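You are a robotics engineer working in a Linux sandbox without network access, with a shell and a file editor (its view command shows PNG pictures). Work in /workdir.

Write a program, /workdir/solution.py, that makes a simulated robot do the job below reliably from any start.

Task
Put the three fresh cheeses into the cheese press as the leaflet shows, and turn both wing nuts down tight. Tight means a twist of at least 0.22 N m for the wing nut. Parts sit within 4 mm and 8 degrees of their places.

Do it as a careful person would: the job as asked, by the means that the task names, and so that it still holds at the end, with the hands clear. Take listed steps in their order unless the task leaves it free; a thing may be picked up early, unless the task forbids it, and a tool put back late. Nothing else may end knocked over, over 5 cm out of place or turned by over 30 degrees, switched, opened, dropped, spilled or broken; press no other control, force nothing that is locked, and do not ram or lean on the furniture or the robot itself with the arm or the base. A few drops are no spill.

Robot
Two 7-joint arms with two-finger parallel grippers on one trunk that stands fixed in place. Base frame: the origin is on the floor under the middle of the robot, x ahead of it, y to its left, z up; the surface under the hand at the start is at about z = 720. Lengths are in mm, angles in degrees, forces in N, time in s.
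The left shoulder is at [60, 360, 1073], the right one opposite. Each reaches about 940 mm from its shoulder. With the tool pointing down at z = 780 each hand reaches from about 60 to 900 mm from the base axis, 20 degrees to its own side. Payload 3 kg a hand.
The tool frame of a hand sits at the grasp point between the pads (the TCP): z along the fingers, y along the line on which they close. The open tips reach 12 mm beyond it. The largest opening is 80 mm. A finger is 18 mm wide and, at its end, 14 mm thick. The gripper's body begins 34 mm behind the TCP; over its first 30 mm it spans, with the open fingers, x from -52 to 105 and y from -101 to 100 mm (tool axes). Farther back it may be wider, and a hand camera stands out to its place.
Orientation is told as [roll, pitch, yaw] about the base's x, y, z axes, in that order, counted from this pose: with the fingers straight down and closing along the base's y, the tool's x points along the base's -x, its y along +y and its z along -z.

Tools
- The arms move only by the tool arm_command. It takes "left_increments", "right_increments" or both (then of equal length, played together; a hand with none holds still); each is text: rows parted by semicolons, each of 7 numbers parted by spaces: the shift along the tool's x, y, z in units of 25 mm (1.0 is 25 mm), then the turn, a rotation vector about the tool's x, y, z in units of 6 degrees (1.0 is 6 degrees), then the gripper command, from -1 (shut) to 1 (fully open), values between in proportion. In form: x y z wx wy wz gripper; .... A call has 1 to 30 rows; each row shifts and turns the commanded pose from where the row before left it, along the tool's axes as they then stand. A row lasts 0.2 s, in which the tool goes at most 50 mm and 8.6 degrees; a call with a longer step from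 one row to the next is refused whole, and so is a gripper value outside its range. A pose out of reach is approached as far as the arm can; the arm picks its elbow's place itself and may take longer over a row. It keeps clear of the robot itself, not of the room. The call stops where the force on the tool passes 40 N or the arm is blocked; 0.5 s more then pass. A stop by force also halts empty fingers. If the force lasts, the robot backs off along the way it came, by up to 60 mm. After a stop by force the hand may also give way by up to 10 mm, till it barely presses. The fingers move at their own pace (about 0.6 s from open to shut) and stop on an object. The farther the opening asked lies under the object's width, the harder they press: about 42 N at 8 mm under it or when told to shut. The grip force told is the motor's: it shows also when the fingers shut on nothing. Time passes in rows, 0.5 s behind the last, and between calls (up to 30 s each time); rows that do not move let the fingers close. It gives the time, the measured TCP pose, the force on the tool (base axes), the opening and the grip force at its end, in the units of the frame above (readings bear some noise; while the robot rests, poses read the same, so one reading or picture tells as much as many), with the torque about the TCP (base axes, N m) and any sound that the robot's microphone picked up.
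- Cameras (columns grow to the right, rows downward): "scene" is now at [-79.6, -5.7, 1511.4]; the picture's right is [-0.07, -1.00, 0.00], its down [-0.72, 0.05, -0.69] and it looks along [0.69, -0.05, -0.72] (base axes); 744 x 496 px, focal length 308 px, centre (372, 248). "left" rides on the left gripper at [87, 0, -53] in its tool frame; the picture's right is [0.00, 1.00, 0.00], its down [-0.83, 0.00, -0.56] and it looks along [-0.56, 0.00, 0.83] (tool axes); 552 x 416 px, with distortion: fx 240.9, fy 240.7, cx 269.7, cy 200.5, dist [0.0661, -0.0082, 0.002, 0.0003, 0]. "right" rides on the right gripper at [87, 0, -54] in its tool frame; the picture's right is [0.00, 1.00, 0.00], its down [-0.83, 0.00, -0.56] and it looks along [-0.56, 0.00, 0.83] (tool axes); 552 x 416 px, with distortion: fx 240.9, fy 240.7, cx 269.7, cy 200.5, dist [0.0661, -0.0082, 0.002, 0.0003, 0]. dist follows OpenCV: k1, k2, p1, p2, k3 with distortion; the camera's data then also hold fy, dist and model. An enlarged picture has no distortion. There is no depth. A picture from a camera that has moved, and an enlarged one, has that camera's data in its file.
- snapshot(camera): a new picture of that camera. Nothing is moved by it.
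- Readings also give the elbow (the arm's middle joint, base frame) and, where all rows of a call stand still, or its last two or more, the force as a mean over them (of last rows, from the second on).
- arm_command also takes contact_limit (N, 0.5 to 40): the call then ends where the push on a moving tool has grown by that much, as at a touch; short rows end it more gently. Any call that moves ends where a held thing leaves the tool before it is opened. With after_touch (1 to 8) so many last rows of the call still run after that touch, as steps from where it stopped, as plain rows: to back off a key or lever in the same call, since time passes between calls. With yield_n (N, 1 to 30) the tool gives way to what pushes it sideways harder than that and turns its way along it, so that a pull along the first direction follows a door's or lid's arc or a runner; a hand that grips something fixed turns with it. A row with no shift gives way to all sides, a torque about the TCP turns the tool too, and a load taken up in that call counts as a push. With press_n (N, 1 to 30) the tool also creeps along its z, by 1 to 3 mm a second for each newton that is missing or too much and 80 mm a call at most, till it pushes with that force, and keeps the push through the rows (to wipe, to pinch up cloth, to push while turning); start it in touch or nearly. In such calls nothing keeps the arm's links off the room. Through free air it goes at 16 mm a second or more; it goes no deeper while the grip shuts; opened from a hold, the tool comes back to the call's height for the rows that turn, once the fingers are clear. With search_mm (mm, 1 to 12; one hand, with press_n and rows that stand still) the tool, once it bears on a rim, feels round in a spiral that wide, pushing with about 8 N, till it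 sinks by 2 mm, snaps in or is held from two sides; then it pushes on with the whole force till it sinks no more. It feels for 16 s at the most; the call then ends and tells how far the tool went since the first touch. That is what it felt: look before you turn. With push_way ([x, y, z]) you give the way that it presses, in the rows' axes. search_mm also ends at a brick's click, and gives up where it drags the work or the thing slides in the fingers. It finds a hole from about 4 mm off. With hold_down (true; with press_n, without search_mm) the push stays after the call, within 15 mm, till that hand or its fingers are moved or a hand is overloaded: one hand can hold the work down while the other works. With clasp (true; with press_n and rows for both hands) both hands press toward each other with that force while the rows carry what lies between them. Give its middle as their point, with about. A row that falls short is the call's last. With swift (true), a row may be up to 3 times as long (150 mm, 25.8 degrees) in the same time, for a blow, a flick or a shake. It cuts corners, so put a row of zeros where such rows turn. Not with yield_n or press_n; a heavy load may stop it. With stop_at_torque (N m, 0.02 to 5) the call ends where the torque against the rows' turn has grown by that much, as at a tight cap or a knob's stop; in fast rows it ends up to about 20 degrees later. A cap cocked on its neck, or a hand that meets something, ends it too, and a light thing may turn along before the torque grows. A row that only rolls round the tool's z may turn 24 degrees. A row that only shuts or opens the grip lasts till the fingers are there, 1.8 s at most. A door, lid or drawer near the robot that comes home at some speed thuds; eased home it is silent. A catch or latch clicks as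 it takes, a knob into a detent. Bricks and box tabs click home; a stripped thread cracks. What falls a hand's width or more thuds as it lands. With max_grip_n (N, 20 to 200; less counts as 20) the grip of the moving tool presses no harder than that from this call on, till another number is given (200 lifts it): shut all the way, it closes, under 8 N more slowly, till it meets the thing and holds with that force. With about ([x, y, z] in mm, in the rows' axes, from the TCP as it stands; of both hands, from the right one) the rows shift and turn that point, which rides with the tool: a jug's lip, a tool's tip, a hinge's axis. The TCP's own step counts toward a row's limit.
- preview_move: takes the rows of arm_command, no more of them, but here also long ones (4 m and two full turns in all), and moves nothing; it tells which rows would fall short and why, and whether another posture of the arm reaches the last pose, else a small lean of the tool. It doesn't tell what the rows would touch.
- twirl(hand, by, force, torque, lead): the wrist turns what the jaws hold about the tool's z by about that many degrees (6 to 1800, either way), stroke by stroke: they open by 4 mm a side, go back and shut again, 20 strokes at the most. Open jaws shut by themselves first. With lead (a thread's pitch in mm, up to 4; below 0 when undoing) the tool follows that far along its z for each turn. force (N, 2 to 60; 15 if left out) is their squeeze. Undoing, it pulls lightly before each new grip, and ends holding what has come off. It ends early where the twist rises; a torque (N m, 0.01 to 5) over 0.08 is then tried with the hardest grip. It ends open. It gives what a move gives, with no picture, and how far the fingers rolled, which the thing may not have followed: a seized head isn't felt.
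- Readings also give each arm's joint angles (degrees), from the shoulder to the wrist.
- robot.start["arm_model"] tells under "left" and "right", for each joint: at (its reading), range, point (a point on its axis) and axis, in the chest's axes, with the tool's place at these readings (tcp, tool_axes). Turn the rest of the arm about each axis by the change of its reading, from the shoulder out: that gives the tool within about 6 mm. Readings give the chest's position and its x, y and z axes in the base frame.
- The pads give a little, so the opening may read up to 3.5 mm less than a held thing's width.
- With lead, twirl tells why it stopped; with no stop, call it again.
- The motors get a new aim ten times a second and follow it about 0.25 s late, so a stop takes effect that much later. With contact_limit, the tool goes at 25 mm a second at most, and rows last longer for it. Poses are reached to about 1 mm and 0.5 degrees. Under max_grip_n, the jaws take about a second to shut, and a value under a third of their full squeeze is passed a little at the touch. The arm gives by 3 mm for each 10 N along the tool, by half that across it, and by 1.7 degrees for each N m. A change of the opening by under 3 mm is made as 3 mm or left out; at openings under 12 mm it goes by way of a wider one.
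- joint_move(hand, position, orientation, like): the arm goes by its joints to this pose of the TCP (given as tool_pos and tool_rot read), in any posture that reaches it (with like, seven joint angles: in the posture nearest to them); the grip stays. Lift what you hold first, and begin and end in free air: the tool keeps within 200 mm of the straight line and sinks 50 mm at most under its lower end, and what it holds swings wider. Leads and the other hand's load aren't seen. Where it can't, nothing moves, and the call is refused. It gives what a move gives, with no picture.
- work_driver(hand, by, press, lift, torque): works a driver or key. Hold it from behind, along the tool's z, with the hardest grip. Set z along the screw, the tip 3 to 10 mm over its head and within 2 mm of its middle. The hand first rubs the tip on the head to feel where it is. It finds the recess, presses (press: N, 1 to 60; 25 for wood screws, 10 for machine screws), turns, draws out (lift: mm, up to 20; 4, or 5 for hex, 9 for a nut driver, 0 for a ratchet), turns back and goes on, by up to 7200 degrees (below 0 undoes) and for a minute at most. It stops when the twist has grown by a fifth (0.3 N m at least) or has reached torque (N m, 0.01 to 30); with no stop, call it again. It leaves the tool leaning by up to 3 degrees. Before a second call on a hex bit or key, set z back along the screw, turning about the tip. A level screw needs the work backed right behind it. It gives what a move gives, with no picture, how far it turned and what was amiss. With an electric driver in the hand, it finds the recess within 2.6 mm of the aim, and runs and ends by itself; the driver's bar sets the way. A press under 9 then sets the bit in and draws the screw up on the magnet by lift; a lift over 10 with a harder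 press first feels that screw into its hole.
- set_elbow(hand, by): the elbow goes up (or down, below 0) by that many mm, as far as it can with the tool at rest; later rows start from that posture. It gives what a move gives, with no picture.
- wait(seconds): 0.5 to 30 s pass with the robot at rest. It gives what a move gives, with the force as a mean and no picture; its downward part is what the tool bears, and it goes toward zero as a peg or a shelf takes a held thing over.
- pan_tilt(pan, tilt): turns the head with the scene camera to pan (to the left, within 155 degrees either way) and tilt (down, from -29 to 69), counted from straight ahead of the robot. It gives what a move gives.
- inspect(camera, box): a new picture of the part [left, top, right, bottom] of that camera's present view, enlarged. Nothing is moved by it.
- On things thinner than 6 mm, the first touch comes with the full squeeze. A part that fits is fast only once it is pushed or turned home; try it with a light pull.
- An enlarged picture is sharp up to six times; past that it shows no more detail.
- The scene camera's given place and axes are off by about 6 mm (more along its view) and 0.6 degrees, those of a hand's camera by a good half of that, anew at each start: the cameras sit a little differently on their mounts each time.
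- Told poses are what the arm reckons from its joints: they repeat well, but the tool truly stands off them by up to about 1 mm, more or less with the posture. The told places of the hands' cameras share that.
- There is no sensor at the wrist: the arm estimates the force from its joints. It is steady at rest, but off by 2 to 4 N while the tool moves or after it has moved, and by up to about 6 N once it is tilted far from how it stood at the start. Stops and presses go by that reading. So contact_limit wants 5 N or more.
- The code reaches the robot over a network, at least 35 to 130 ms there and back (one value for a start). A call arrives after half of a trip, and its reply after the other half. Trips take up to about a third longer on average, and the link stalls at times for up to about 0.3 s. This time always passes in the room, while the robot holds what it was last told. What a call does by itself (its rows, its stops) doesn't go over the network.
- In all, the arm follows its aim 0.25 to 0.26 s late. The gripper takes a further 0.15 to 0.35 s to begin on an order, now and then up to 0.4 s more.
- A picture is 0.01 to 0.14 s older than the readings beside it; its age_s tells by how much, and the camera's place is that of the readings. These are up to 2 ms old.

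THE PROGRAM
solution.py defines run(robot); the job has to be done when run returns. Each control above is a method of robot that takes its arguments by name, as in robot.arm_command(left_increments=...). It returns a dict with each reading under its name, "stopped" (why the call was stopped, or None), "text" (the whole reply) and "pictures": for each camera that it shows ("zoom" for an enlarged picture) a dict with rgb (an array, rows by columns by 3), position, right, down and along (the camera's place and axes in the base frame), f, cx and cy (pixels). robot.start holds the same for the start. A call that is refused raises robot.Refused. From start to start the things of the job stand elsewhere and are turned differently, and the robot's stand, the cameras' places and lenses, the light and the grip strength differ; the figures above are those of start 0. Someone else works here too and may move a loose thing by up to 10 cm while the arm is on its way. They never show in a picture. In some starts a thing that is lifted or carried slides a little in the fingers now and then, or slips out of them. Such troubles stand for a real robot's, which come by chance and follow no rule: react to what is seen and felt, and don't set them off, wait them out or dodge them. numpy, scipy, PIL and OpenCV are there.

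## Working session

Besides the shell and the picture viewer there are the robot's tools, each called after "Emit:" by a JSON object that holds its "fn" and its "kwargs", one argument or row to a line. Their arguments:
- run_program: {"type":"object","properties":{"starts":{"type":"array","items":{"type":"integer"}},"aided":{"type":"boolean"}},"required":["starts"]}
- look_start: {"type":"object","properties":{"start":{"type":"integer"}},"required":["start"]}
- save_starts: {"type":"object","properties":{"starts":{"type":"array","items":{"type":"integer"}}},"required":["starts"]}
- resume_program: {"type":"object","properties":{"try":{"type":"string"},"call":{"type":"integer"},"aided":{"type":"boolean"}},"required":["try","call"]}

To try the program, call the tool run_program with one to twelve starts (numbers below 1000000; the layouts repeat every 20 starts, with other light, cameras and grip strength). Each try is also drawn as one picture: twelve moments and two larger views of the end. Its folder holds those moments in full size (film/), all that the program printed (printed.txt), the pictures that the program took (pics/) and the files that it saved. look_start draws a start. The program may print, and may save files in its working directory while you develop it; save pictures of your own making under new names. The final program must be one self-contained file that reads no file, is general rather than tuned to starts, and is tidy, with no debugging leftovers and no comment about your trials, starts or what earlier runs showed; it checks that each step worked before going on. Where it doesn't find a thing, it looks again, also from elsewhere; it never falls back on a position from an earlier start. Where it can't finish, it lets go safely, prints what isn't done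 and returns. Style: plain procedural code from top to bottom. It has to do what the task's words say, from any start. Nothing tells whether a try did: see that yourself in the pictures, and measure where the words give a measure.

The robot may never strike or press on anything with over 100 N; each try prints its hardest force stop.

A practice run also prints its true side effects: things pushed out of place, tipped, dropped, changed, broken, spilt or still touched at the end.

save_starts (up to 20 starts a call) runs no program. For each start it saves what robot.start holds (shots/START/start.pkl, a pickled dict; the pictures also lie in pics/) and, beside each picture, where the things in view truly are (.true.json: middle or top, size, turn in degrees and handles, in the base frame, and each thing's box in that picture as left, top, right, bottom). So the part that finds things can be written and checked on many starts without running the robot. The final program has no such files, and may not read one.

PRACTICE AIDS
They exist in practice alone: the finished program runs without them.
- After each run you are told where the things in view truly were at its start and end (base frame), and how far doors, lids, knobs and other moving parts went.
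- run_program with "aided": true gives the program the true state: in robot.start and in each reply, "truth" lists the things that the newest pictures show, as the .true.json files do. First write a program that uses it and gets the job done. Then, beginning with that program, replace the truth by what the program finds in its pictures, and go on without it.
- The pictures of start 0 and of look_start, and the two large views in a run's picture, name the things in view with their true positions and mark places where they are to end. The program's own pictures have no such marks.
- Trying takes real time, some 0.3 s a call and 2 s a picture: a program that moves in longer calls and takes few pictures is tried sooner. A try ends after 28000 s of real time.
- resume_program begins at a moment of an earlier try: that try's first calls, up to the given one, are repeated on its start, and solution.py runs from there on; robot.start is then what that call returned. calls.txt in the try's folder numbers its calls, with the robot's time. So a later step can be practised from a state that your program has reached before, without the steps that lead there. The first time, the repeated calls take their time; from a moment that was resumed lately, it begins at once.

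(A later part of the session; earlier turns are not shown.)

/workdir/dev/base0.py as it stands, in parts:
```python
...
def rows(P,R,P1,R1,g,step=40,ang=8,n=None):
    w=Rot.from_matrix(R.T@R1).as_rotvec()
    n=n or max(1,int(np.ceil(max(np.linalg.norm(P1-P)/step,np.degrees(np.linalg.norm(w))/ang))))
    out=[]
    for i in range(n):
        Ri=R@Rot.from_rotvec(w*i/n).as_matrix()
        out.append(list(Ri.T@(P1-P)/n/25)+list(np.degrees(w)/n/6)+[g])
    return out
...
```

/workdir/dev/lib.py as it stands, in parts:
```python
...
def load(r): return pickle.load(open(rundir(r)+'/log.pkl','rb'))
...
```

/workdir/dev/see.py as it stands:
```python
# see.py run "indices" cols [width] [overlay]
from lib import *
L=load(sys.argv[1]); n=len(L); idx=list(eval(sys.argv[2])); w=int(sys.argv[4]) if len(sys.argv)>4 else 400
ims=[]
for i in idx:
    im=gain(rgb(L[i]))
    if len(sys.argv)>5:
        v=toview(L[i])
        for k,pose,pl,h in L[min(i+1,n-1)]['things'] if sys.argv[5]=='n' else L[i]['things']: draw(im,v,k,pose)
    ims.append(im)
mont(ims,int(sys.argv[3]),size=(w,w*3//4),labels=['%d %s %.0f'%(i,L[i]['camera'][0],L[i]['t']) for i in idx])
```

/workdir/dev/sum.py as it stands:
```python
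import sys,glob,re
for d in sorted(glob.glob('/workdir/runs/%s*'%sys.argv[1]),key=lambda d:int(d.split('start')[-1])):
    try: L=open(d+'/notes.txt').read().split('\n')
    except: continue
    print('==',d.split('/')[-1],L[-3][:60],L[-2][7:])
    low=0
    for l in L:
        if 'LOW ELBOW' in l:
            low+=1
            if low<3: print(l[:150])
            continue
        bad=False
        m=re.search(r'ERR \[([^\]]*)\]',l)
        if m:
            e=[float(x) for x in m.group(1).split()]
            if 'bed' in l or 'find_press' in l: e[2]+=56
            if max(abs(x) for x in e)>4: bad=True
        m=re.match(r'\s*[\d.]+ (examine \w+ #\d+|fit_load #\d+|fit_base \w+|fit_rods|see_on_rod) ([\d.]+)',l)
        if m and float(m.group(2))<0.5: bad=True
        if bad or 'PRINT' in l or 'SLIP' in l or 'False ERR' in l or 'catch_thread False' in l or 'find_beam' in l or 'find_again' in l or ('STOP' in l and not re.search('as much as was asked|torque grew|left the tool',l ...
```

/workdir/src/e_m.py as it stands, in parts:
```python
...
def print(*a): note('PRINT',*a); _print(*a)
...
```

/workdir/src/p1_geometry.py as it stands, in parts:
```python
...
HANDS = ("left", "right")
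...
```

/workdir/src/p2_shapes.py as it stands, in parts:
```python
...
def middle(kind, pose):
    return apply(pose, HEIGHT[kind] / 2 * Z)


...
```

```bash
cd /workdir; python3 dev/sum.py 034 | cut -c1-200 | awk '!s[substr($0,8)]++' | head -90
```

```text
== 034_start42 1286.5 cpu 107 calls 886 pics 189 real 1597
 282.0   SLIP right cheese rows 24 from [ 629. -331.  819.] at [ 630. -331.  915.] to [ 771. -150.  864.] F 0.0 
 282.0 PRINT put the right cheese in: the cheese has slipped out of the right hand
 291.2 find_again cheese missing []
 620.3   SLIP right nut rows 30 from [ 821. -461.  795.] at [ 624. -158.  843.] to [570. -77. 752.] F 18.5 1.0]] head pan, tilt: [0.0, 41.6] heard: thud stopped in row 20 (right hand): the h
 620.3 PRINT start the right nut: the nut has slipped out of the right hand
 631.8 find_again nut missing []
 642.3 PRINT start the right nut: no nut can be brought to its place
 688.0   SLIP right nut rows 6 from [ 818. -388.  750.] at [ 818. -388.  788.] to [ 818. -388.  800.] F 0.0 
 755.8   SLIP right nut rows 28 from [ 826. -386.  796.] at [ 824. -381.  889.] to [569.   0. 744.] F 13.4  1.0]] head pan, tilt: [0.0, 41.6] heard: thud stopped in row 6 (right hand): the h
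 996.1   STOP arm_command stopped in row 1 (right hand): it sank and bears again, or is held from two sides; the commanded pose is now t
1095.6 PRINT start the left nut: no nut can be brought to its place
1286.5 PRINT Not done: start the left nut, tighten the nuts
== 034_start44  945.5 cpu 114 calls 609 pics 139 real 1034
 231.4   SLIP left mould rows 6 from [745. 365. 778.] at [745. 365. 828.] to [745. 365. 828.] F 0.1 
 231.4 PRINT put the left mould in: the mould has slipped out of the left hand
 243.1 find_again mould missing []
 263.9 fit_load #45 0.45 d [  0.1   0.9 -13.8] [-0.  -0.5  0. ] ERR [-0.5  0.8  6.2] tilt 0.4/0
 561.8 fit_base mould 0.36 d [-2.   0.1  0. ] [-0. -0.  0.] ERR [-1.7 -0.6 -0. ] tilt 0.0/0
 565.6 fit_base mould 0.36 d [-0.6 -1.3  0. ] [ 0. -0.  0.] ERR [-2.3 -1.8 -0. ] tilt 0.0/0
 569.2 fit_base mould 0.31 d [ 0.6 -0.4  0. ] [ 0.  0. -0.] ERR [-1.7 -2.3 -0. ] tilt 0.0/0
 577.2 PRINT put the middle follower in: the mould is not where it was
 667.8   SLIP right beam rows 6 from [ 609. -238.  735.] at [ 609. -238.  785.] to [ 609. -238.  785.] F 0.0 
 667.8 PRINT put the beam on: the beam has slipped out of the right hand
 688.2 find_beam 0.37 ERR [-64.    1.1 114.8] tilt 13.1/0
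 699.9 PRINT put the beam on: a beam is not where it was
 718.6 PRINT put the beam on: the beam is not in sight
 945.5 PRINT Not done: put the beam on, start the right nut, start the left nut, tighten the nuts
== 034_start50 1582.9 cpu 88 calls 967 pics 184 real 2311
1026.3 PRINT start the left nut: the left hand does not get to its place
1582.9 PRINT The press is filled and both nuts are tight.
== 034_start55 1825.6 cpu 417 calls 1218 pics 333 real 2512
 148.2   SLIP right mould rows 6 from [638. 212. 783.] at [638. 212. 828.] to [638. 212. 833.] F 0.0 
 148.2 PRINT put the right mould in: the mould has slipped out of the right hand
 178.4 examine mould #32 0.83 d [20.7  4.7 -0.9] [-0.4  3.5 -0. ] ERR [-22.8  -6.8   1. ] tilt 0.4/0
 268.7 PRINT put the middle mould in: a mould is not where it was
 483.2   SLIP left follower rows 25 from [778. 416. 815.] at [778. 400. 921.] to [780. -73. 861.] F 29.2 , 1.0]] head pan, tilt: [1.8, 44.0] heard: thud stopped in row 7 (left hand): the hel
 483.2 PRINT put the right follower in: the follower has slipped out of the left hand
 533.3 survey missing ['follower']
 572.1 find_again follower missing ['follower']
 572.1 PRINT put the right follower in: a follower is not in sight
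 930.1 find_again follower missing []
1023.5 PRINT put the middle follower in: a follower is not where it was
1114.8 PRINT put the middle follower in: a follower is not in sight
1464.5 PRINT put the middle follower in: the right hand does not get to its place
1825.6 PRINT Not done: put the middle follower in, put the beam on, start the right nut, start the left nut, tighten the nuts
```

```bash
cd /workdir; grep -v " real " runs/034_start55/notes.txt | awk '$1>465 && $1<580' | cut -c1-420; ls runs/034_start55/film runs/034_start55 | head -40
```

```text
 468.8 examine follower #79 0.69 d [1.7 0.3 2.3] [ 0.1 -0.7 -0. ] ERR [-0.7  0.   1.4] tilt 0.0/0
 470.2 examine follower #80 0.70 d [-0.3  0.  -1.1] [-0.1  0.  -0. ] ERR [-1.   0.1  0.3] tilt 0.1/0
 479.3 grip 23.2 37.8
 481.1 fit_load #81 0.69 d [-1.1 -0.5  0.8] [-0.4  0.5 -0. ] ERR [-1.  -0.1  0.7] tilt 0.5/0
 483.2   STOP arm_command stopped in row 7 (left hand): the held thing left the tool; the commanded pose is now the measured one
 483.2   SLIP left follower rows 25 from [778. 416. 815.] at [778. 400. 921.] to [780. -73. 861.] F 29.2 , 1.0]] head pan, tilt: [1.8, 44.0] heard: thud stopped in row 7 (left hand): the held thing left the tool; the commanded pose is now the measured one
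 483.2 PRINT put the right follower in: the follower has slipped out of the left hand
 483.2 SAVE recover_1_353 call 353
 533.3 survey missing ['follower']
 553.0 find_on_press follower 0.55 ['ERR [-2.2  0.6 -1.7] tilt 0.7/0']
 572.1 find_on_press follower 0.54 ['ERR [-2.2  0.6 -1.7] tilt 0.7/0']
 572.1 find_again follower missing ['follower']
 572.1 PRINT put the right follower in: a follower is not in sight
 572.1 SAVE recover_2_409 call 409
runs/034_start55:
calls.txt
clear_beam_away__63.pkl
draw_bed_near__87.pkl
film
film.png
log.pkl
notes.txt
pics
printed.txt
put_in_cheese_-78.0_220.pkl
put_in_cheese_0.0_290.pkl
put_in_cheese_78.0_254.pkl
put_in_follower_-78.0_336.pkl
put_in_follower_-78.0_636.pkl
put_in_follower_0.0_698.pkl
put_in_follower_0.0_805.pkl
put_in_follower_0.0_869.pkl
put_in_follower_78.0_670.pkl
put_in_mould_-78.0_108.pkl
put_in_mould_-78.0_87.pkl
put_in_mould_0.0_177.pkl
put_in_mould_0.0_187.pkl
put_in_mould_78.0_144.pkl
recover_1_101.pkl
recover_1_181.pkl
recover_1_353.pkl
recover_1_704.pkl
recover_2_409.pkl
recover_2_762.pkl
recover_3_465.pkl
recover_3_812.pkl
recover_4_535.pkl
recover_4_876.pkl
recover_5_593.pkl
recover_5_934.pkl
recover_6_985.pkl
recover_7_1050.pkl
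recover_8_1101.pkl
recover_9_1152.pkl
```

View /workdir/runs/034_start55/film.png

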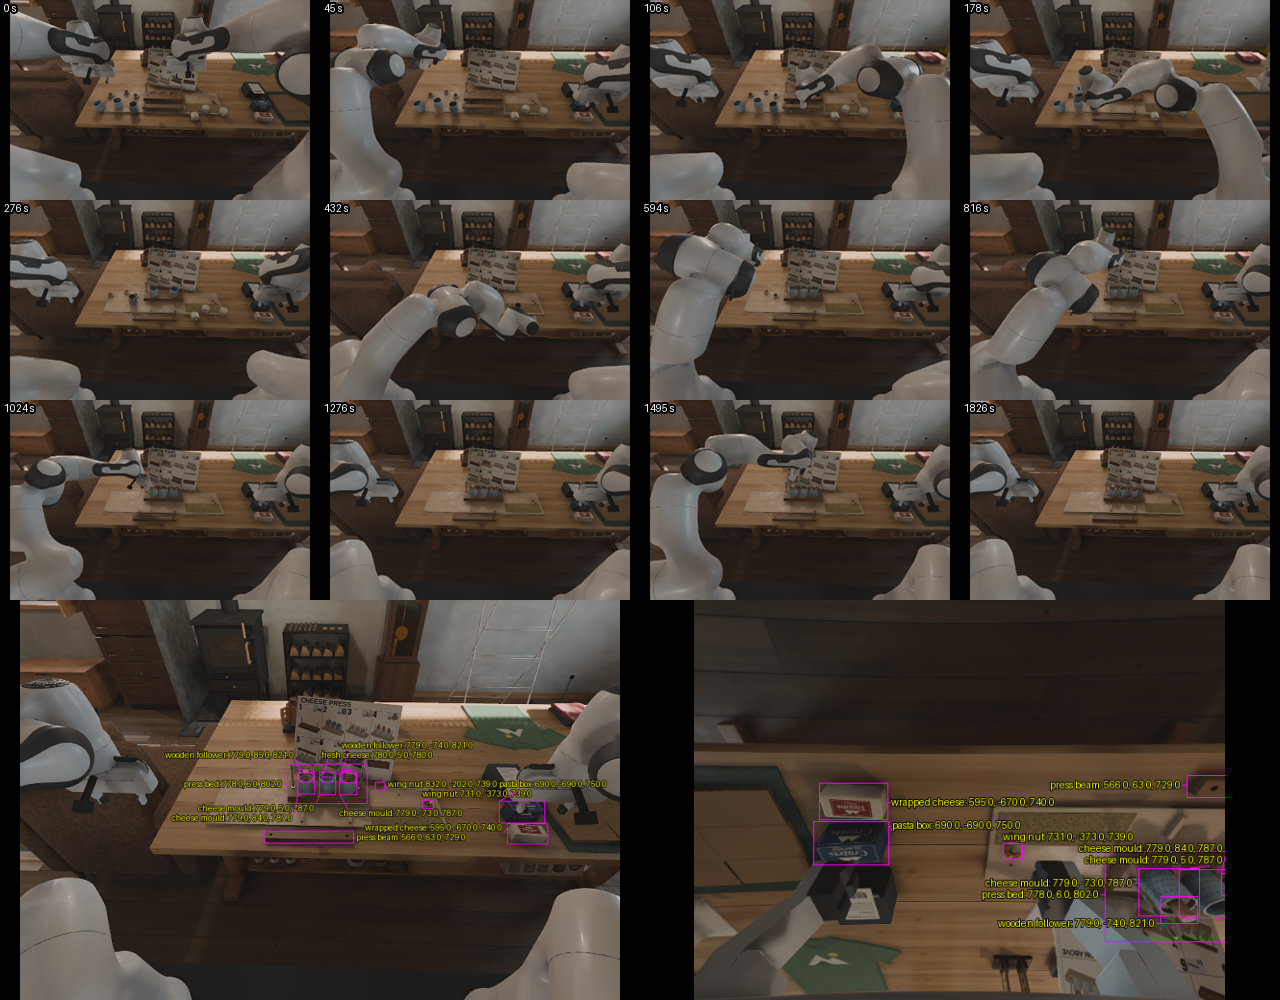

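```bash
cd /workdir/dev; cat > slips.py <<'E'
exec(open('/workdir/dev/lib.py').read())
import re
NAME={'beam':'beam','mould':'mould','cheese':'fresh','follower':'follower','nut':'nut'}
for d in sorted(glob.glob('/workdir/runs/0[3-9]*')):
    try: N=open(d+'/notes.txt').read().split('\n'); L=None
    except: continue
    for l in N:
        m=re.match(r'\s*([\d.]+)\s+SLIP (\w+) (\w+) rows.*at \[([^\]]*)\].* F ([\d.]+)',l)
        if not m or m.group(3) not in NAME: continue
        if L is None:
            try: L=pickle.load(open(d+'/log.pkl','rb'))
            except: break
        t,kind,at=float(m.group(1)),m.group(3),np.array([float(x) for x in m.group(4).split()])
        out='?'
        for p in L:
            if p['t']>t and p['t']<t+60 and p['truth']:
                known=[middle(k,q) for k,q,_,_ in p['things'] if k==kind]
                c=[x for x in p['truth'] if NAME[kind] in x['name'] and all(norm(k-x['centre'])>15 for k in known)]
                if c: out='%s tilt %s dist %.0f'%(np.round(c[0]['centre']),c[0].get('tilt'),norm(at[:2]-c[0]['centre'][:2])); break
        print(d[-12:],'%-8s'%kind,at,'F',m.group(5),out)
E
python3 slips.py | sort -k2,2 -s
```

```text
/034_start44 beam     [ 609. -238.  785.] F 0.0 [ 606. -197.  729.] tilt 0 dist 41
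/032_start44 cheese   [ 740. -225.  865.] F 0.0 [ 725. -264.  752.] tilt 0 dist 42
/034_start42 cheese   [ 630. -331.  915.] F 0.0 [ 637. -347.  752.] tilt 0 dist 17
/032_start44 follower [634.  37. 810.] F 0.1 [634.  24. 746.] tilt 13 dist 13
/034_start55 follower [778. 400. 921.] F 29.2 [ 856. 1357.   19.] tilt 114 dist 960
/032_start44 mould    [795.  85. 936.] F 0.0 [788. 150. 761.] tilt 0 dist 65
/034_start44 mould    [745. 365. 828.] F 0.1 [743. 366. 751.] tilt 0 dist 2
/034_start55 mould    [638. 212. 828.] F 0.0 [635. 210. 761.] tilt 0 dist 4
/032_start46 nut      [554.  -8. 785.] F 0.1 [548.  18. 729.] tilt 90 dist 27
/032_start46 nut      [ 605. -275.  786.] F 31.8 [ 595. -267.  731.] tilt 0 dist 13
/032_start55 nut      [583. -43. 845.] F 0.0 [556.   0. 729.] tilt 90 dist 51
/032_start55 nut      [561.  22. 788.] F 29.3 [593.  32. 729.] tilt 90 dist 34
033_start106 nut      [553.   4. 784.] F 0.0 [555. -32. 728.] tilt 122 dist 36
033_start106 nut      [557.  48. 790.] F 18.1 [554.  46. 731.] tilt 0 dist 4
033_start106 nut      [ 691. -135.  845.] F 0.1 [ 724. -171.  741.] tilt 0 dist 49
033_start108 nut      [557.  -7. 783.] F 0.0 [554.   8. 729.] tilt 90 dist 15
033_start111 nut      [541.  68. 844.] F 0.1 [572.   1. 729.] tilt 90 dist 74
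033_start111 nut      [562.  14. 845.] F 30.0 [581.  10. 731.] tilt 0 dist 19
/034_start42 nut      [ 624. -158.  843.] F 18.5 [ 589. -180.  731.] tilt 178 dist 41
/034_start42 nut      [ 818. -388.  788.] F 0.0 [ 827. -385.  737.] tilt 124 dist 9
/034_start42 nut      [ 824. -381.  889.] F 13.4 [ 801. -473.  738.] tilt 122 dist 95
```

```bash
cd /workdir; grep -v " real \|SAVE" runs/034_start44/notes.txt | awk '($1>240 && $1<275) || ($1>545 && $1<720) || $1<120' | cut -c1-190; echo; grep -v " real \|SAVE" runs/034_start42/notes.txt | awk '($1>625 && $1<665) || ($1>1060 && $1<1110)' | cut -c1-190
```

```text
  40.7 find_press ERR [ -0.3   1.  -56. ] tilt 0.0/0 beam ERR [-0.2  1.6 -0. ] tilt 0.0/0 beyond 40
  73.1 survey missing []
  73.1 choose ->('board', 0) right beam at [698. -88. 742.] lean 0 hold [-1.  0. 14.] 6 w 33 sw -0,-6 roll 22 cpu 33
 106.2 examine beam #23 0.68 d [ 0.9 -0.6 -0. ] [-0.5  0.2  0.1] ERR [ 0.7  1.1 -0. ] tilt 0.5/0
 107.8 examine beam #24 0.72 d [ 0.2  0.8 -0. ] [ 0.1  0.2 -0. ] ERR [ 1.   1.8 -0. ] tilt 0.5/0
 115.9 grip 32.1 33.6
 117.7 fit_load #25 0.72 d [ 0.  -0.   0.1] [-0.   0.   0.5] ERR [ 1.1  2.2 -0.1] tilt 0.5/2
 243.1 find_again mould missing []
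 243.1 choose ->('bed', 0) left mould at [743. 367. 722.] lean 0 hold [ 0.  0. 52.] 25 w 60 sw 18,18 roll -1 cpu 41
 250.2 examine mould #43 0.88 d [-0.7 -0.9 -0.6] [0.  0.1 0. ] ERR [-0.4  0.5  1.1] tilt 0.2/0
 251.8 examine mould #44 0.89 d [-0.2 -0.   0. ] [-0.1 -0.1 -0. ] ERR [-0.6  0.5  1.2] tilt 0.1/0
 262.1 grip 59.5 32.9
 263.9 fit_load #45 0.45 d [  0.1   0.9 -13.8] [-0.  -0.5  0. ] ERR [-0.5  0.8  6.2] tilt 0.4/0
 271.1 fit_load #46 0.85 d [ 0.7  1.  -5.1] [ 0.4 -0.4  0. ] ERR [1.4 0.9 1.3] tilt 1.0/1
 271.1 fit_base bed 0.72 d [0.4 0.7 0. ] [-0. -0. -0.] ERR [  1.5   1.  -56. ] tilt 0.0/0
 274.7 fit_load #47 0.84 d [ 0.3  0.  -0.1] [-0.1  0.  -0. ] ERR [1.4 0.8 0.7] tilt 0.2/0
 274.7 fit_base bed 0.77 d [ 0.2  0.1 -0. ] [-0.  0. -0.] ERR [  1.6   1.1 -56. ] tilt 0.0/0
 555.7 grip 23.0 31.8
 557.5 fit_load #92 0.76 d [0.3 0.4 0.5] [ 0.1 -1.6 -0. ] ERR [ 1.1 -0.4  1.1] tilt 14.9/15
 561.8 fit_load #93 0.73 d [ 2.   0.4 -0.2] [ 1.  -3.6  0. ] ERR [1.7 0.6 1.1] tilt 3.8/0
 561.8 fit_base mould 0.36 d [-2.   0.1  0. ] [-0. -0.  0.] ERR [-1.7 -0.6 -0. ] tilt 0.0/0
 565.6 fit_load #94 0.76 d [-2.3 -0.6 -0.6] [-0.7  3.6 -0. ] ERR [0.7 0.  1. ] tilt 3.4/4
 565.6 fit_base mould 0.36 d [-0.6 -1.3  0. ] [ 0. -0.  0.] ERR [-2.3 -1.8 -0. ] tilt 0.0/0
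 569.2 fit_load #95 0.74 d [-0.1  0.2  0.1] [-0.1  0.   0. ] ERR [0.5 0.4 0.7] tilt 0.5/1
 569.2 fit_base mould 0.31 d [ 0.6 -0.4  0. ] [ 0.  0. -0.] ERR [-1.7 -2.3 -0. ] tilt 0.0/0
 572.7 line_up sw 8,-53 roll -95
 574.8   STOP arm_command stopped in row 7 (left hand): the force on the tool changed by as much as was asked; the commanded pose now li
 574.8 fit_load #96 0.74 d [ 0.3  0.2 -0.1] [-0.1  0.   0. ] ERR [0.5 0.9 0.7] tilt 0.3/0
 577.2 fit_load #97 0.77 d [-0.1 -0.1  0.3] [0.2 0.  0. ] ERR [0.8 0.2 0.9] tilt 0.6/1
 577.2 PRINT put the middle follower in: the mould is not where it was
 582.0 fit_load #98 0.76 d [-0.4 -0.1 -0.1] [-0.1 -0.   0. ] ERR [0.9 0.6 0.7] tilt 11.8/12
 582.0 line_up sw 13,-40 roll -103
 600.2 choose ->('mould', 0) left follower at [702. 151. 735.] lean 12 hold [ 0.  0. 35.] 25 w 24 sw -12,-10 roll 34 cpu 58
 607.5 examine follower #99 0.71 d [ 2.9  0.2 -5.9] [  0.2 -11.9   0.3] ERR [-0.3  0.6 -0.4] tilt 0.2/0
 613.5 choose ->('mould', 0) right follower at [705. 152. 730.] lean 0 hold [ 0.  0. 35.] 12 w 24 sw 3,-11 roll -68 cpu 60
 621.3 examine follower #100 0.78 d [ 0.7 -1.2  0.5] [-0.1 -0.1  0. ] ERR [ 0.5 -0.5  0. ] tilt 0.1/0
 622.9 examine follower #101 0.78 d [-0.1  0.1  0.2] [-0. -0.  0.] ERR [ 0.4 -0.4  0.2] tilt 0.1/0
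 632.9 grip 23.0 30.9
 634.7 fit_load #102 0.81 d [ 0.   0.  -0.1] [0.1 0.  0. ] ERR [-0.2 -0.8  0.5] tilt 0.1/0
 639.3 fit_load #103 0.77 d [ 0.6 -0.6  0. ] [-0.1  0.1 -0. ] ERR [ 0.8 -0.3  0.7] tilt 0.2/0
 639.3 fit_base mould 0.77 d [1.9 1.  0. ] [-0.  0.  0.] ERR [ 1.2 -1.2 -0. ] tilt 0.0/0
 642.9 line_up sw 11,-5 roll 2
 645.9 fit_load #104 0.72 d [ 0.2  0.6 -0.1] [-0. -0. -0.] ERR [0.5 0.  0.4] tilt 0.1/0
 650.7 sits_right True ERR [ 1.2 -1.2 -0. ] tilt 0.0/0
 650.7 choose ->('bed', 0) right beam at [ 611. -188.  720.] lean 0 hold [ -0. -47.  14.] 0 w 32 sw -0,-0 roll 32 cpu 60
 655.7 examine beam #106 0.65 d [-1.7 -2.5  0. ] [-0.1  0.2  0.2] ERR [0.6 0.1 0. ] tilt 0.3/0
 657.3 examine beam #107 0.71 d [-0.5 -0.2 -0. ] [0.  0.  0.1] ERR [ 0.1 -0.1  0. ] tilt 0.3/0
 666.1 grip 31.7 33.3
 667.8   STOP arm_command stopped in row 6 (right hand): the held thing left the tool; the commanded pose is now the measured one
 667.8   SLIP right beam rows 6 from [ 609. -238.  735.] at [ 609. -238.  785.] to [ 609. -238.  785.] F 0.0 
 667.8 PRINT put the beam on: the beam has slipped out of the right hand
 688.2 find_beam 0.37 ERR [-64.    1.1 114.8] tilt 13.1/0
 688.2 choose ->('bed', 0) right beam at [ 544. -195.  835.] lean 13 hold [ -0. -47.  14.] 0 w 32 sw 5,-12 roll 32 cpu 67
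 699.9 PRINT put the beam on: a beam is not where it was
 718.6 PRINT put the beam on: the beam is not in sight

 631.8 find_again nut missing []
 631.8 choose []->('bed', 0) none cpu 64
 642.3 examine nut #112 0.78 d [ 1.8  1.2 13.2] [-164.1   39.4    7.1] ERR [-0.3  0.2  0.4] tilt 177.3/178
 642.3 choose nut->('bed', 0) none cpu 65
 642.3 choose nut->('board', 0) none cpu 65
 642.3 choose nut->('board', 90) none cpu 66
 642.3 PRINT start the right nut: no nut can be brought to its place
 651.9 choose []->('bed', 0) none cpu 66
 663.8 examine nut #114 0.68 d [-3.2  2.   3.7] [ -7.8 -21.3   0.8] ERR [-0.2  1.2  0. ] tilt 90.6/90
 663.8 choose nut->('bed', 0) none cpu 67
 663.8 choose ->('board', 0) right nut at [ 816. -402.  739.] lean 91 hold [-1. 11. 15.] 55 w 40 sw -36,3 roll 28 cpu 70
1061.8 stroke right 180 False h 2.1 [771.4, -201.7, 877.1] F [-2.8, -5.8, 4.0] w 16.4
1072.3 stroke right 180 False h 1.4 [770.7, -201.0, 877.0] F [-2.0, -2.8, 3.3] w 16.4
1082.2 stroke right 180 False h 0.8 [770.6, -200.7, 874.8] F [-1.0, -3.4, 4.3] w 16.4
1086.2 choose []->('bed', 0) none cpu 92
1095.6 examine nut #157 0.69 d [-0.   0.8  0.3] [-2.4  0.4  0.1] ERR [-0.4  0.6  0.7] tilt 179.1/180
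1095.6 choose nut->('bed', 0) none cpu 93
1095.6 choose nut->('board', 0) none cpu 93
1095.6 choose nut->('board', 90) none cpu 93
1095.6 PRINT start the left nut: no nut can be brought to its place
1104.4 choose []->('bed', 0) none cpu 94
```

```bash
cd /workdir; grep -v " real \|SAVE" runs/034_start50/notes.txt | awk '($1>960 && $1<1080)' | cut -c1-190; grep -v " real \|SAVE" runs/034_start55/notes.txt | awk '($1>920 && $1<1500)' | cut -c1-190 | head -50; cd dev; python3 - <<'E'
exec(open('/workdir/dev/lib.py').read())
L=load('034*start44')
print([(i,round(p['t']),p['camera']) for i,p in enumerate(L) if 665<p['t']<745])
E
```

```text
 964.5 grip 39.4 31.9
 966.3 fit_load #149 0.80 d [0.3 0.9 0.6] [-2.  -0.6  0.3] ERR [1.3 0.8 0.7] tilt 90.3/90
 973.1 fit_load #150 0.83 d [-0.4  0.7  1. ] [-1.2 -0.5 -3.2] ERR [-1.  -0.3 -0.2] tilt 23.3/24
 973.1 line_up sw 3,-30 roll 80
 993.1 examine nut #151 0.78 d [ 0.3  0.  -4.3] [ 15.2 -20.6  73.2] ERR [ 1.  -0.3 -0.4] tilt 0.5/0
 999.0 choose ->('bed', 0) left nut at [619.  -2. 720.] lean 1 hold [ 0.  0. 15.] 0 w 17 sw 0,1 roll -52 cpu 76
1006.3 examine nut #153 0.78 d [ 0.1  2.8 -0. ] [0.  0.  0.4] ERR [ 1.1  2.5 -0.4] tilt 0.6/0
1007.8 examine nut #154 0.78 d [-0.2 -0.  -0. ] [0.1 0.  0.2] ERR [ 0.9  2.5 -0.4] tilt 0.6/0
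1016.9 grip 16.2 31.9
1018.7 fit_load #155 0.75 d [-0.1 -0.1 -0. ] [-0.1 -0.2 -0.2] ERR [ 1.5  1.4 -0.9] tilt 0.5/0
1026.3 PRINT start the left nut: the left hand does not get to its place
1030.7 fit_load #156 0.73 d [ 1.2 -0.5  0.4] [0.7 0.6 0.1] ERR [-0.9  0.5 -0.3] tilt 0.8/0
1030.7 line_up sw -1,-0 roll 17
1044.5 choose []->('bed', 0) none cpu 77
1052.9 examine nut #157 0.79 d [ 1.4  0.1 -2.3] [  0.8  -0.4 -29.9] ERR [ 0.5 -0.4 -2.3] tilt 0.9/0
1052.9 choose nut->('bed', 0) none cpu 78
1063.3 choose ->('board', 0) right nut at [623.  78. 718.] lean 1 hold [16.  0. 24.] 0 w 3.6 sw 1,-1 roll 64 cpu 83
1072.3 examine nut #159 0.69 d [-0.3  1.4  0. ] [-0.1  0.1 -0.4] ERR [ 0.3  1.  -2.3] tilt 0.8/0
1073.8 examine nut #160 0.74 d [-0.8  0.7  0. ] [-0.   0.1 -0.1] ERR [-0.5  1.7 -2.3] tilt 0.8/0
 930.1 survey missing []
 930.1 find_again follower missing []
 945.9 choose ->('mould', 0) left follower at [816. 302. 728.] lean 1 hold [ 0.  0. 35.] 25 w 24 sw 9,-23 roll 70 cpu 200
 951.9 examine follower #167 0.75 d [ 2.9 -0.3  3. ] [-0.2 -0.9 -0. ] ERR [0.3 0.4 1.4] tilt 0.3/0
 953.5 examine follower #168 0.66 d [ 0.4  0.4 -0.4] [-0.   0.1  0. ] ERR [0.8 0.8 0.9] tilt 0.2/0
 962.6 grip 23.2 37.9
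 964.3 fit_load #169 0.76 d [-0.5  0.1  0.4] [ 0.2 -0.   0. ] ERR [0.6 0.6 1.6] tilt 0.4/0
 969.4 fit_load #170 0.72 d [-1.8 -0.2 -0.3] [-0.   0.2 -0. ] ERR [-0.8 -0.5  1.1] tilt 0.1/0
 969.4 fit_base mould 0.59 d [-1.2 -1.6  0. ] [ 0. -0.  0.] ERR [-0.3 -1.5  0. ] tilt 0.0/0
 972.8 fit_load #171 0.75 d [ 0.2  0.1 -0. ] [ 0.1 -0.   0. ] ERR [-1.  -0.5  0.6] tilt 0.2/0
 972.8 fit_base mould 0.68 d [0.  0.7 0. ] [0. 0. 0.] ERR [-0.3 -0.8  0. ] tilt 0.0/0
 976.0 line_up sw -18,-18 roll 31
 979.1 fit_load #172 0.66 d [ 0.6 -0.5  0.3] [-0.2 -0.  -0. ] ERR [-0.7 -1.   0.9] tilt 0.0/0
 983.8 sits_right True ERR [-0.3  0.2  0. ] tilt 0.0/0
 983.8 choose ->('mould', 0) left follower at [775. 221. 729.] lean 1 hold [ 0.  0. 35.] 12 w 24 sw -9,-7 roll 10 cpu 202
 989.5 examine follower #174 0.77 d [ 2.2 -0.1  2.2] [ 0.3 -0.9 -0. ] ERR [-0.7  0.   0.7] tilt 0.1/0
 990.9 examine follower #175 0.70 d [-0.3  0.  -0. ] [0.  0.1 0. ] ERR [-0.9  0.1  0.7] tilt 0.0/0
1000.0 grip 23.2 37.8
1001.7 fit_load #176 0.76 d [-0.9 -0.7  0.5] [-0.4  0.2  0. ] ERR [-1.3 -0.3  1. ] tilt 0.5/1
1007.1 fit_load #177 0.80 d [-0.1  1.3 -0. ] [-0.2  0.1 -0. ] ERR [1.  1.  1.3] tilt 0.1/0
1007.1 fit_base mould 0.75 d [-0.9  0.7  0. ] [-0.  0. -0.] ERR [ 1.5  1.1 -0. ] tilt 0.0/0
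1010.5 line_up sw 9,-8 roll 111
1013.5 fit_load #178 0.76 d [0.3 0.2 0.1] [ 0.1 -0.1 -0. ] ERR [1.3 1.3 1.2] tilt 0.4/0
1018.0 sits_right True ERR [ 0.5  0.1 -0. ] tilt 0.0/0
1018.0 choose []->('mould', 0) none cpu 202
1023.5 PRINT put the middle follower in: a follower is not where it was
1076.0 survey missing ['follower']
1094.2 find_on_press follower 0.71 ['ERR [-0.3  0.2  0. ] tilt 0.0/0']
1114.8 find_on_press follower 0.61 ['ERR [-0.3  0.2  0. ] tilt 0.0/0']
1114.8 find_again follower missing ['follower']
1114.8 PRINT put the middle follower in: a follower is not in sight
1171.3 survey missing []
1171.3 find_again follower missing []
1171.3 choose []->('mould', 0) none cpu 247
1192.7 PRINT put the middle follower in: a follower is not where it was
1214.4 find_bed_again d [-1.4 -0.   0. ] [-0.   0.  -0.1] ERR [ -0.3  -0.3 -56. ] tilt 0.0/0 beyond -29
1261.9 survey missing []
1261.9 find_again follower missing []
1261.9 choose []->('mould', 0) none cpu 261
1284.1 PRINT put the middle follower in: a follower is not where it was
1336.7 survey missing ['follower']
1356.5 find_on_press follower 0.66 ['ERR [-1.8  0.2  0. ] tilt 0.0/0']
1377.0 find_on_press follower 0.65 ['ERR [-1.8  0.2  0. ] tilt 0.0/0']
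1377.0 find_again follower missing ['follower']
1377.0 PRINT put the middle follower in: a follower is not in sight
1436.2 survey missing ['follower']
1454.7 find_on_press follower 0.73 ['ERR [-1.8  0.2  0. ] tilt 0.0/0']
1464.5 PRINT put the middle follower in: the right hand does not get to its place
1486.1 find_bed_again d [-0.6 -0.1  0. ] [ 0.  -0.  -0.1] ERR [ -0.8  -0.4 -56. ] tilt 0.0/0 beyond -30
[(108, 681, 'left'), (109, 688, 'right'), (110, 700, 'right'), (111, 712, 'left'), (112, 719, 'right'), (113, 734, 'left'), (114, 736, 'left'), (115, 744, 'right')]
```

```bash
cd /workdir; awk '$2>1016 && $2<1029' runs/034_start50/calls.txt; awk '$2>1454 && $2<1470' runs/034_start55/calls.txt; cd dev; python3 see.py '034*start44' "[108,109,110,111,112]" 3 500 n; python3 - <<'E'
exec(open('/workdir/dev/lib.py').read())
import json
d=pickle.load(open(sorted(glob.glob('/workdir/shots/*/start.pkl'))[0],'rb'))
for h in HANDS: print(h,[j['range'] for j in d['arm_model'][h]['joints']] if 'joints' in d['arm_model'][h] else d['arm_model'][h])
E
```

```text
703 1016.9 s wait
704 1018.7 s arm_command
705 1018.8 s inspect
706 1024.3 s arm_command
707 1025.1 s arm_command
708 1026.3 s arm_command
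709 1026.7 s preview_move
982 1454.7 s arm_command
983 1454.7 s inspect
984 1463.8 s arm_command
985 1464.5 s arm_command
986 1465.7 s arm_command
987 1469.5 s arm_command
left {'at': [14.0, -13.82, 6.45, 137.23, 1.87, 56.59, 19.2], 'range': [[-164.0, 164.0], [-99.0, 99.0], [-164.0, 164.0], [6.0, 174.0], [-164.0, 164.0], [-33.0, 179.0], [-209.0, 119.0]], 'point': [[60.0, 360.0, 0.0], [60.0, 360.0, 0.0], [-13.3, 378.3, 306.8], [61.7, 350.0, 326.4], [406.2, 226.9, 183.4], [406.2, 226.9, 183.4], [489.1, 197.9, 76.3]], 'axis': [[0.0, 0.0, -1.0], [0.2419, 0.9703, 0.0], [0.2318, -0.0578, -0.971], [0.3463, 0.9377, 0.0269], [-0.7874, 0.275, 0.5517], [0.3295, 0.9442, -0.0003], [0.0012, -0.0001, 1.0]], 'slides': [False, False, False, False, False, False, False], 'tcp': [489.0, 197.9, -23.7], 'tool_axes': [[-1.0, 0.0007, 0.0012], [0.0007, 1.0, 0.0001], [-0.0012, 0.0001, -1.0]]}
right {'at': [14.4, 12.82, 4.11, 99.35, -0.98, 67.86, 18.82], 'range': [[-164.0, 164.0], [-99.0, 99.0], [-164.0, 164.0], [6.0, 174.0], [-164.0, 164.0], [-33.0, 179.0], [-209.0, 119.0]], 'point': [[60.0, -360.0, 0.0], [60.0, -360.0, 0.0], [127.9, -342.6, 308.1], [204.2, -316.9, 289.9], [570.8, -193.8, 221.6], [570.8, -193.8, 221.6], [654.1, -165.5, 114.6]], 'axis': [[0.0, 0.0, 1.0], [-0.2486, 0.9686, 0.0], [0.2149, 0.0552, 0.9751], [-0.3156, 0.9488, 0.0159], [0.877, 0.2981, -0.3768], [-0.3218, 0.9468, 0.0], [0.0, 0.0, -1.0]], 'slides': [False, False, False, False, False, False, False], 'tcp': [654.1, -165.4, 14.6], 'tool_axes': [[-1.0, 0.0008, 0.0], [0.0008, 1.0, 0.0], [0.0, 0.0, -1.0]]}
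```

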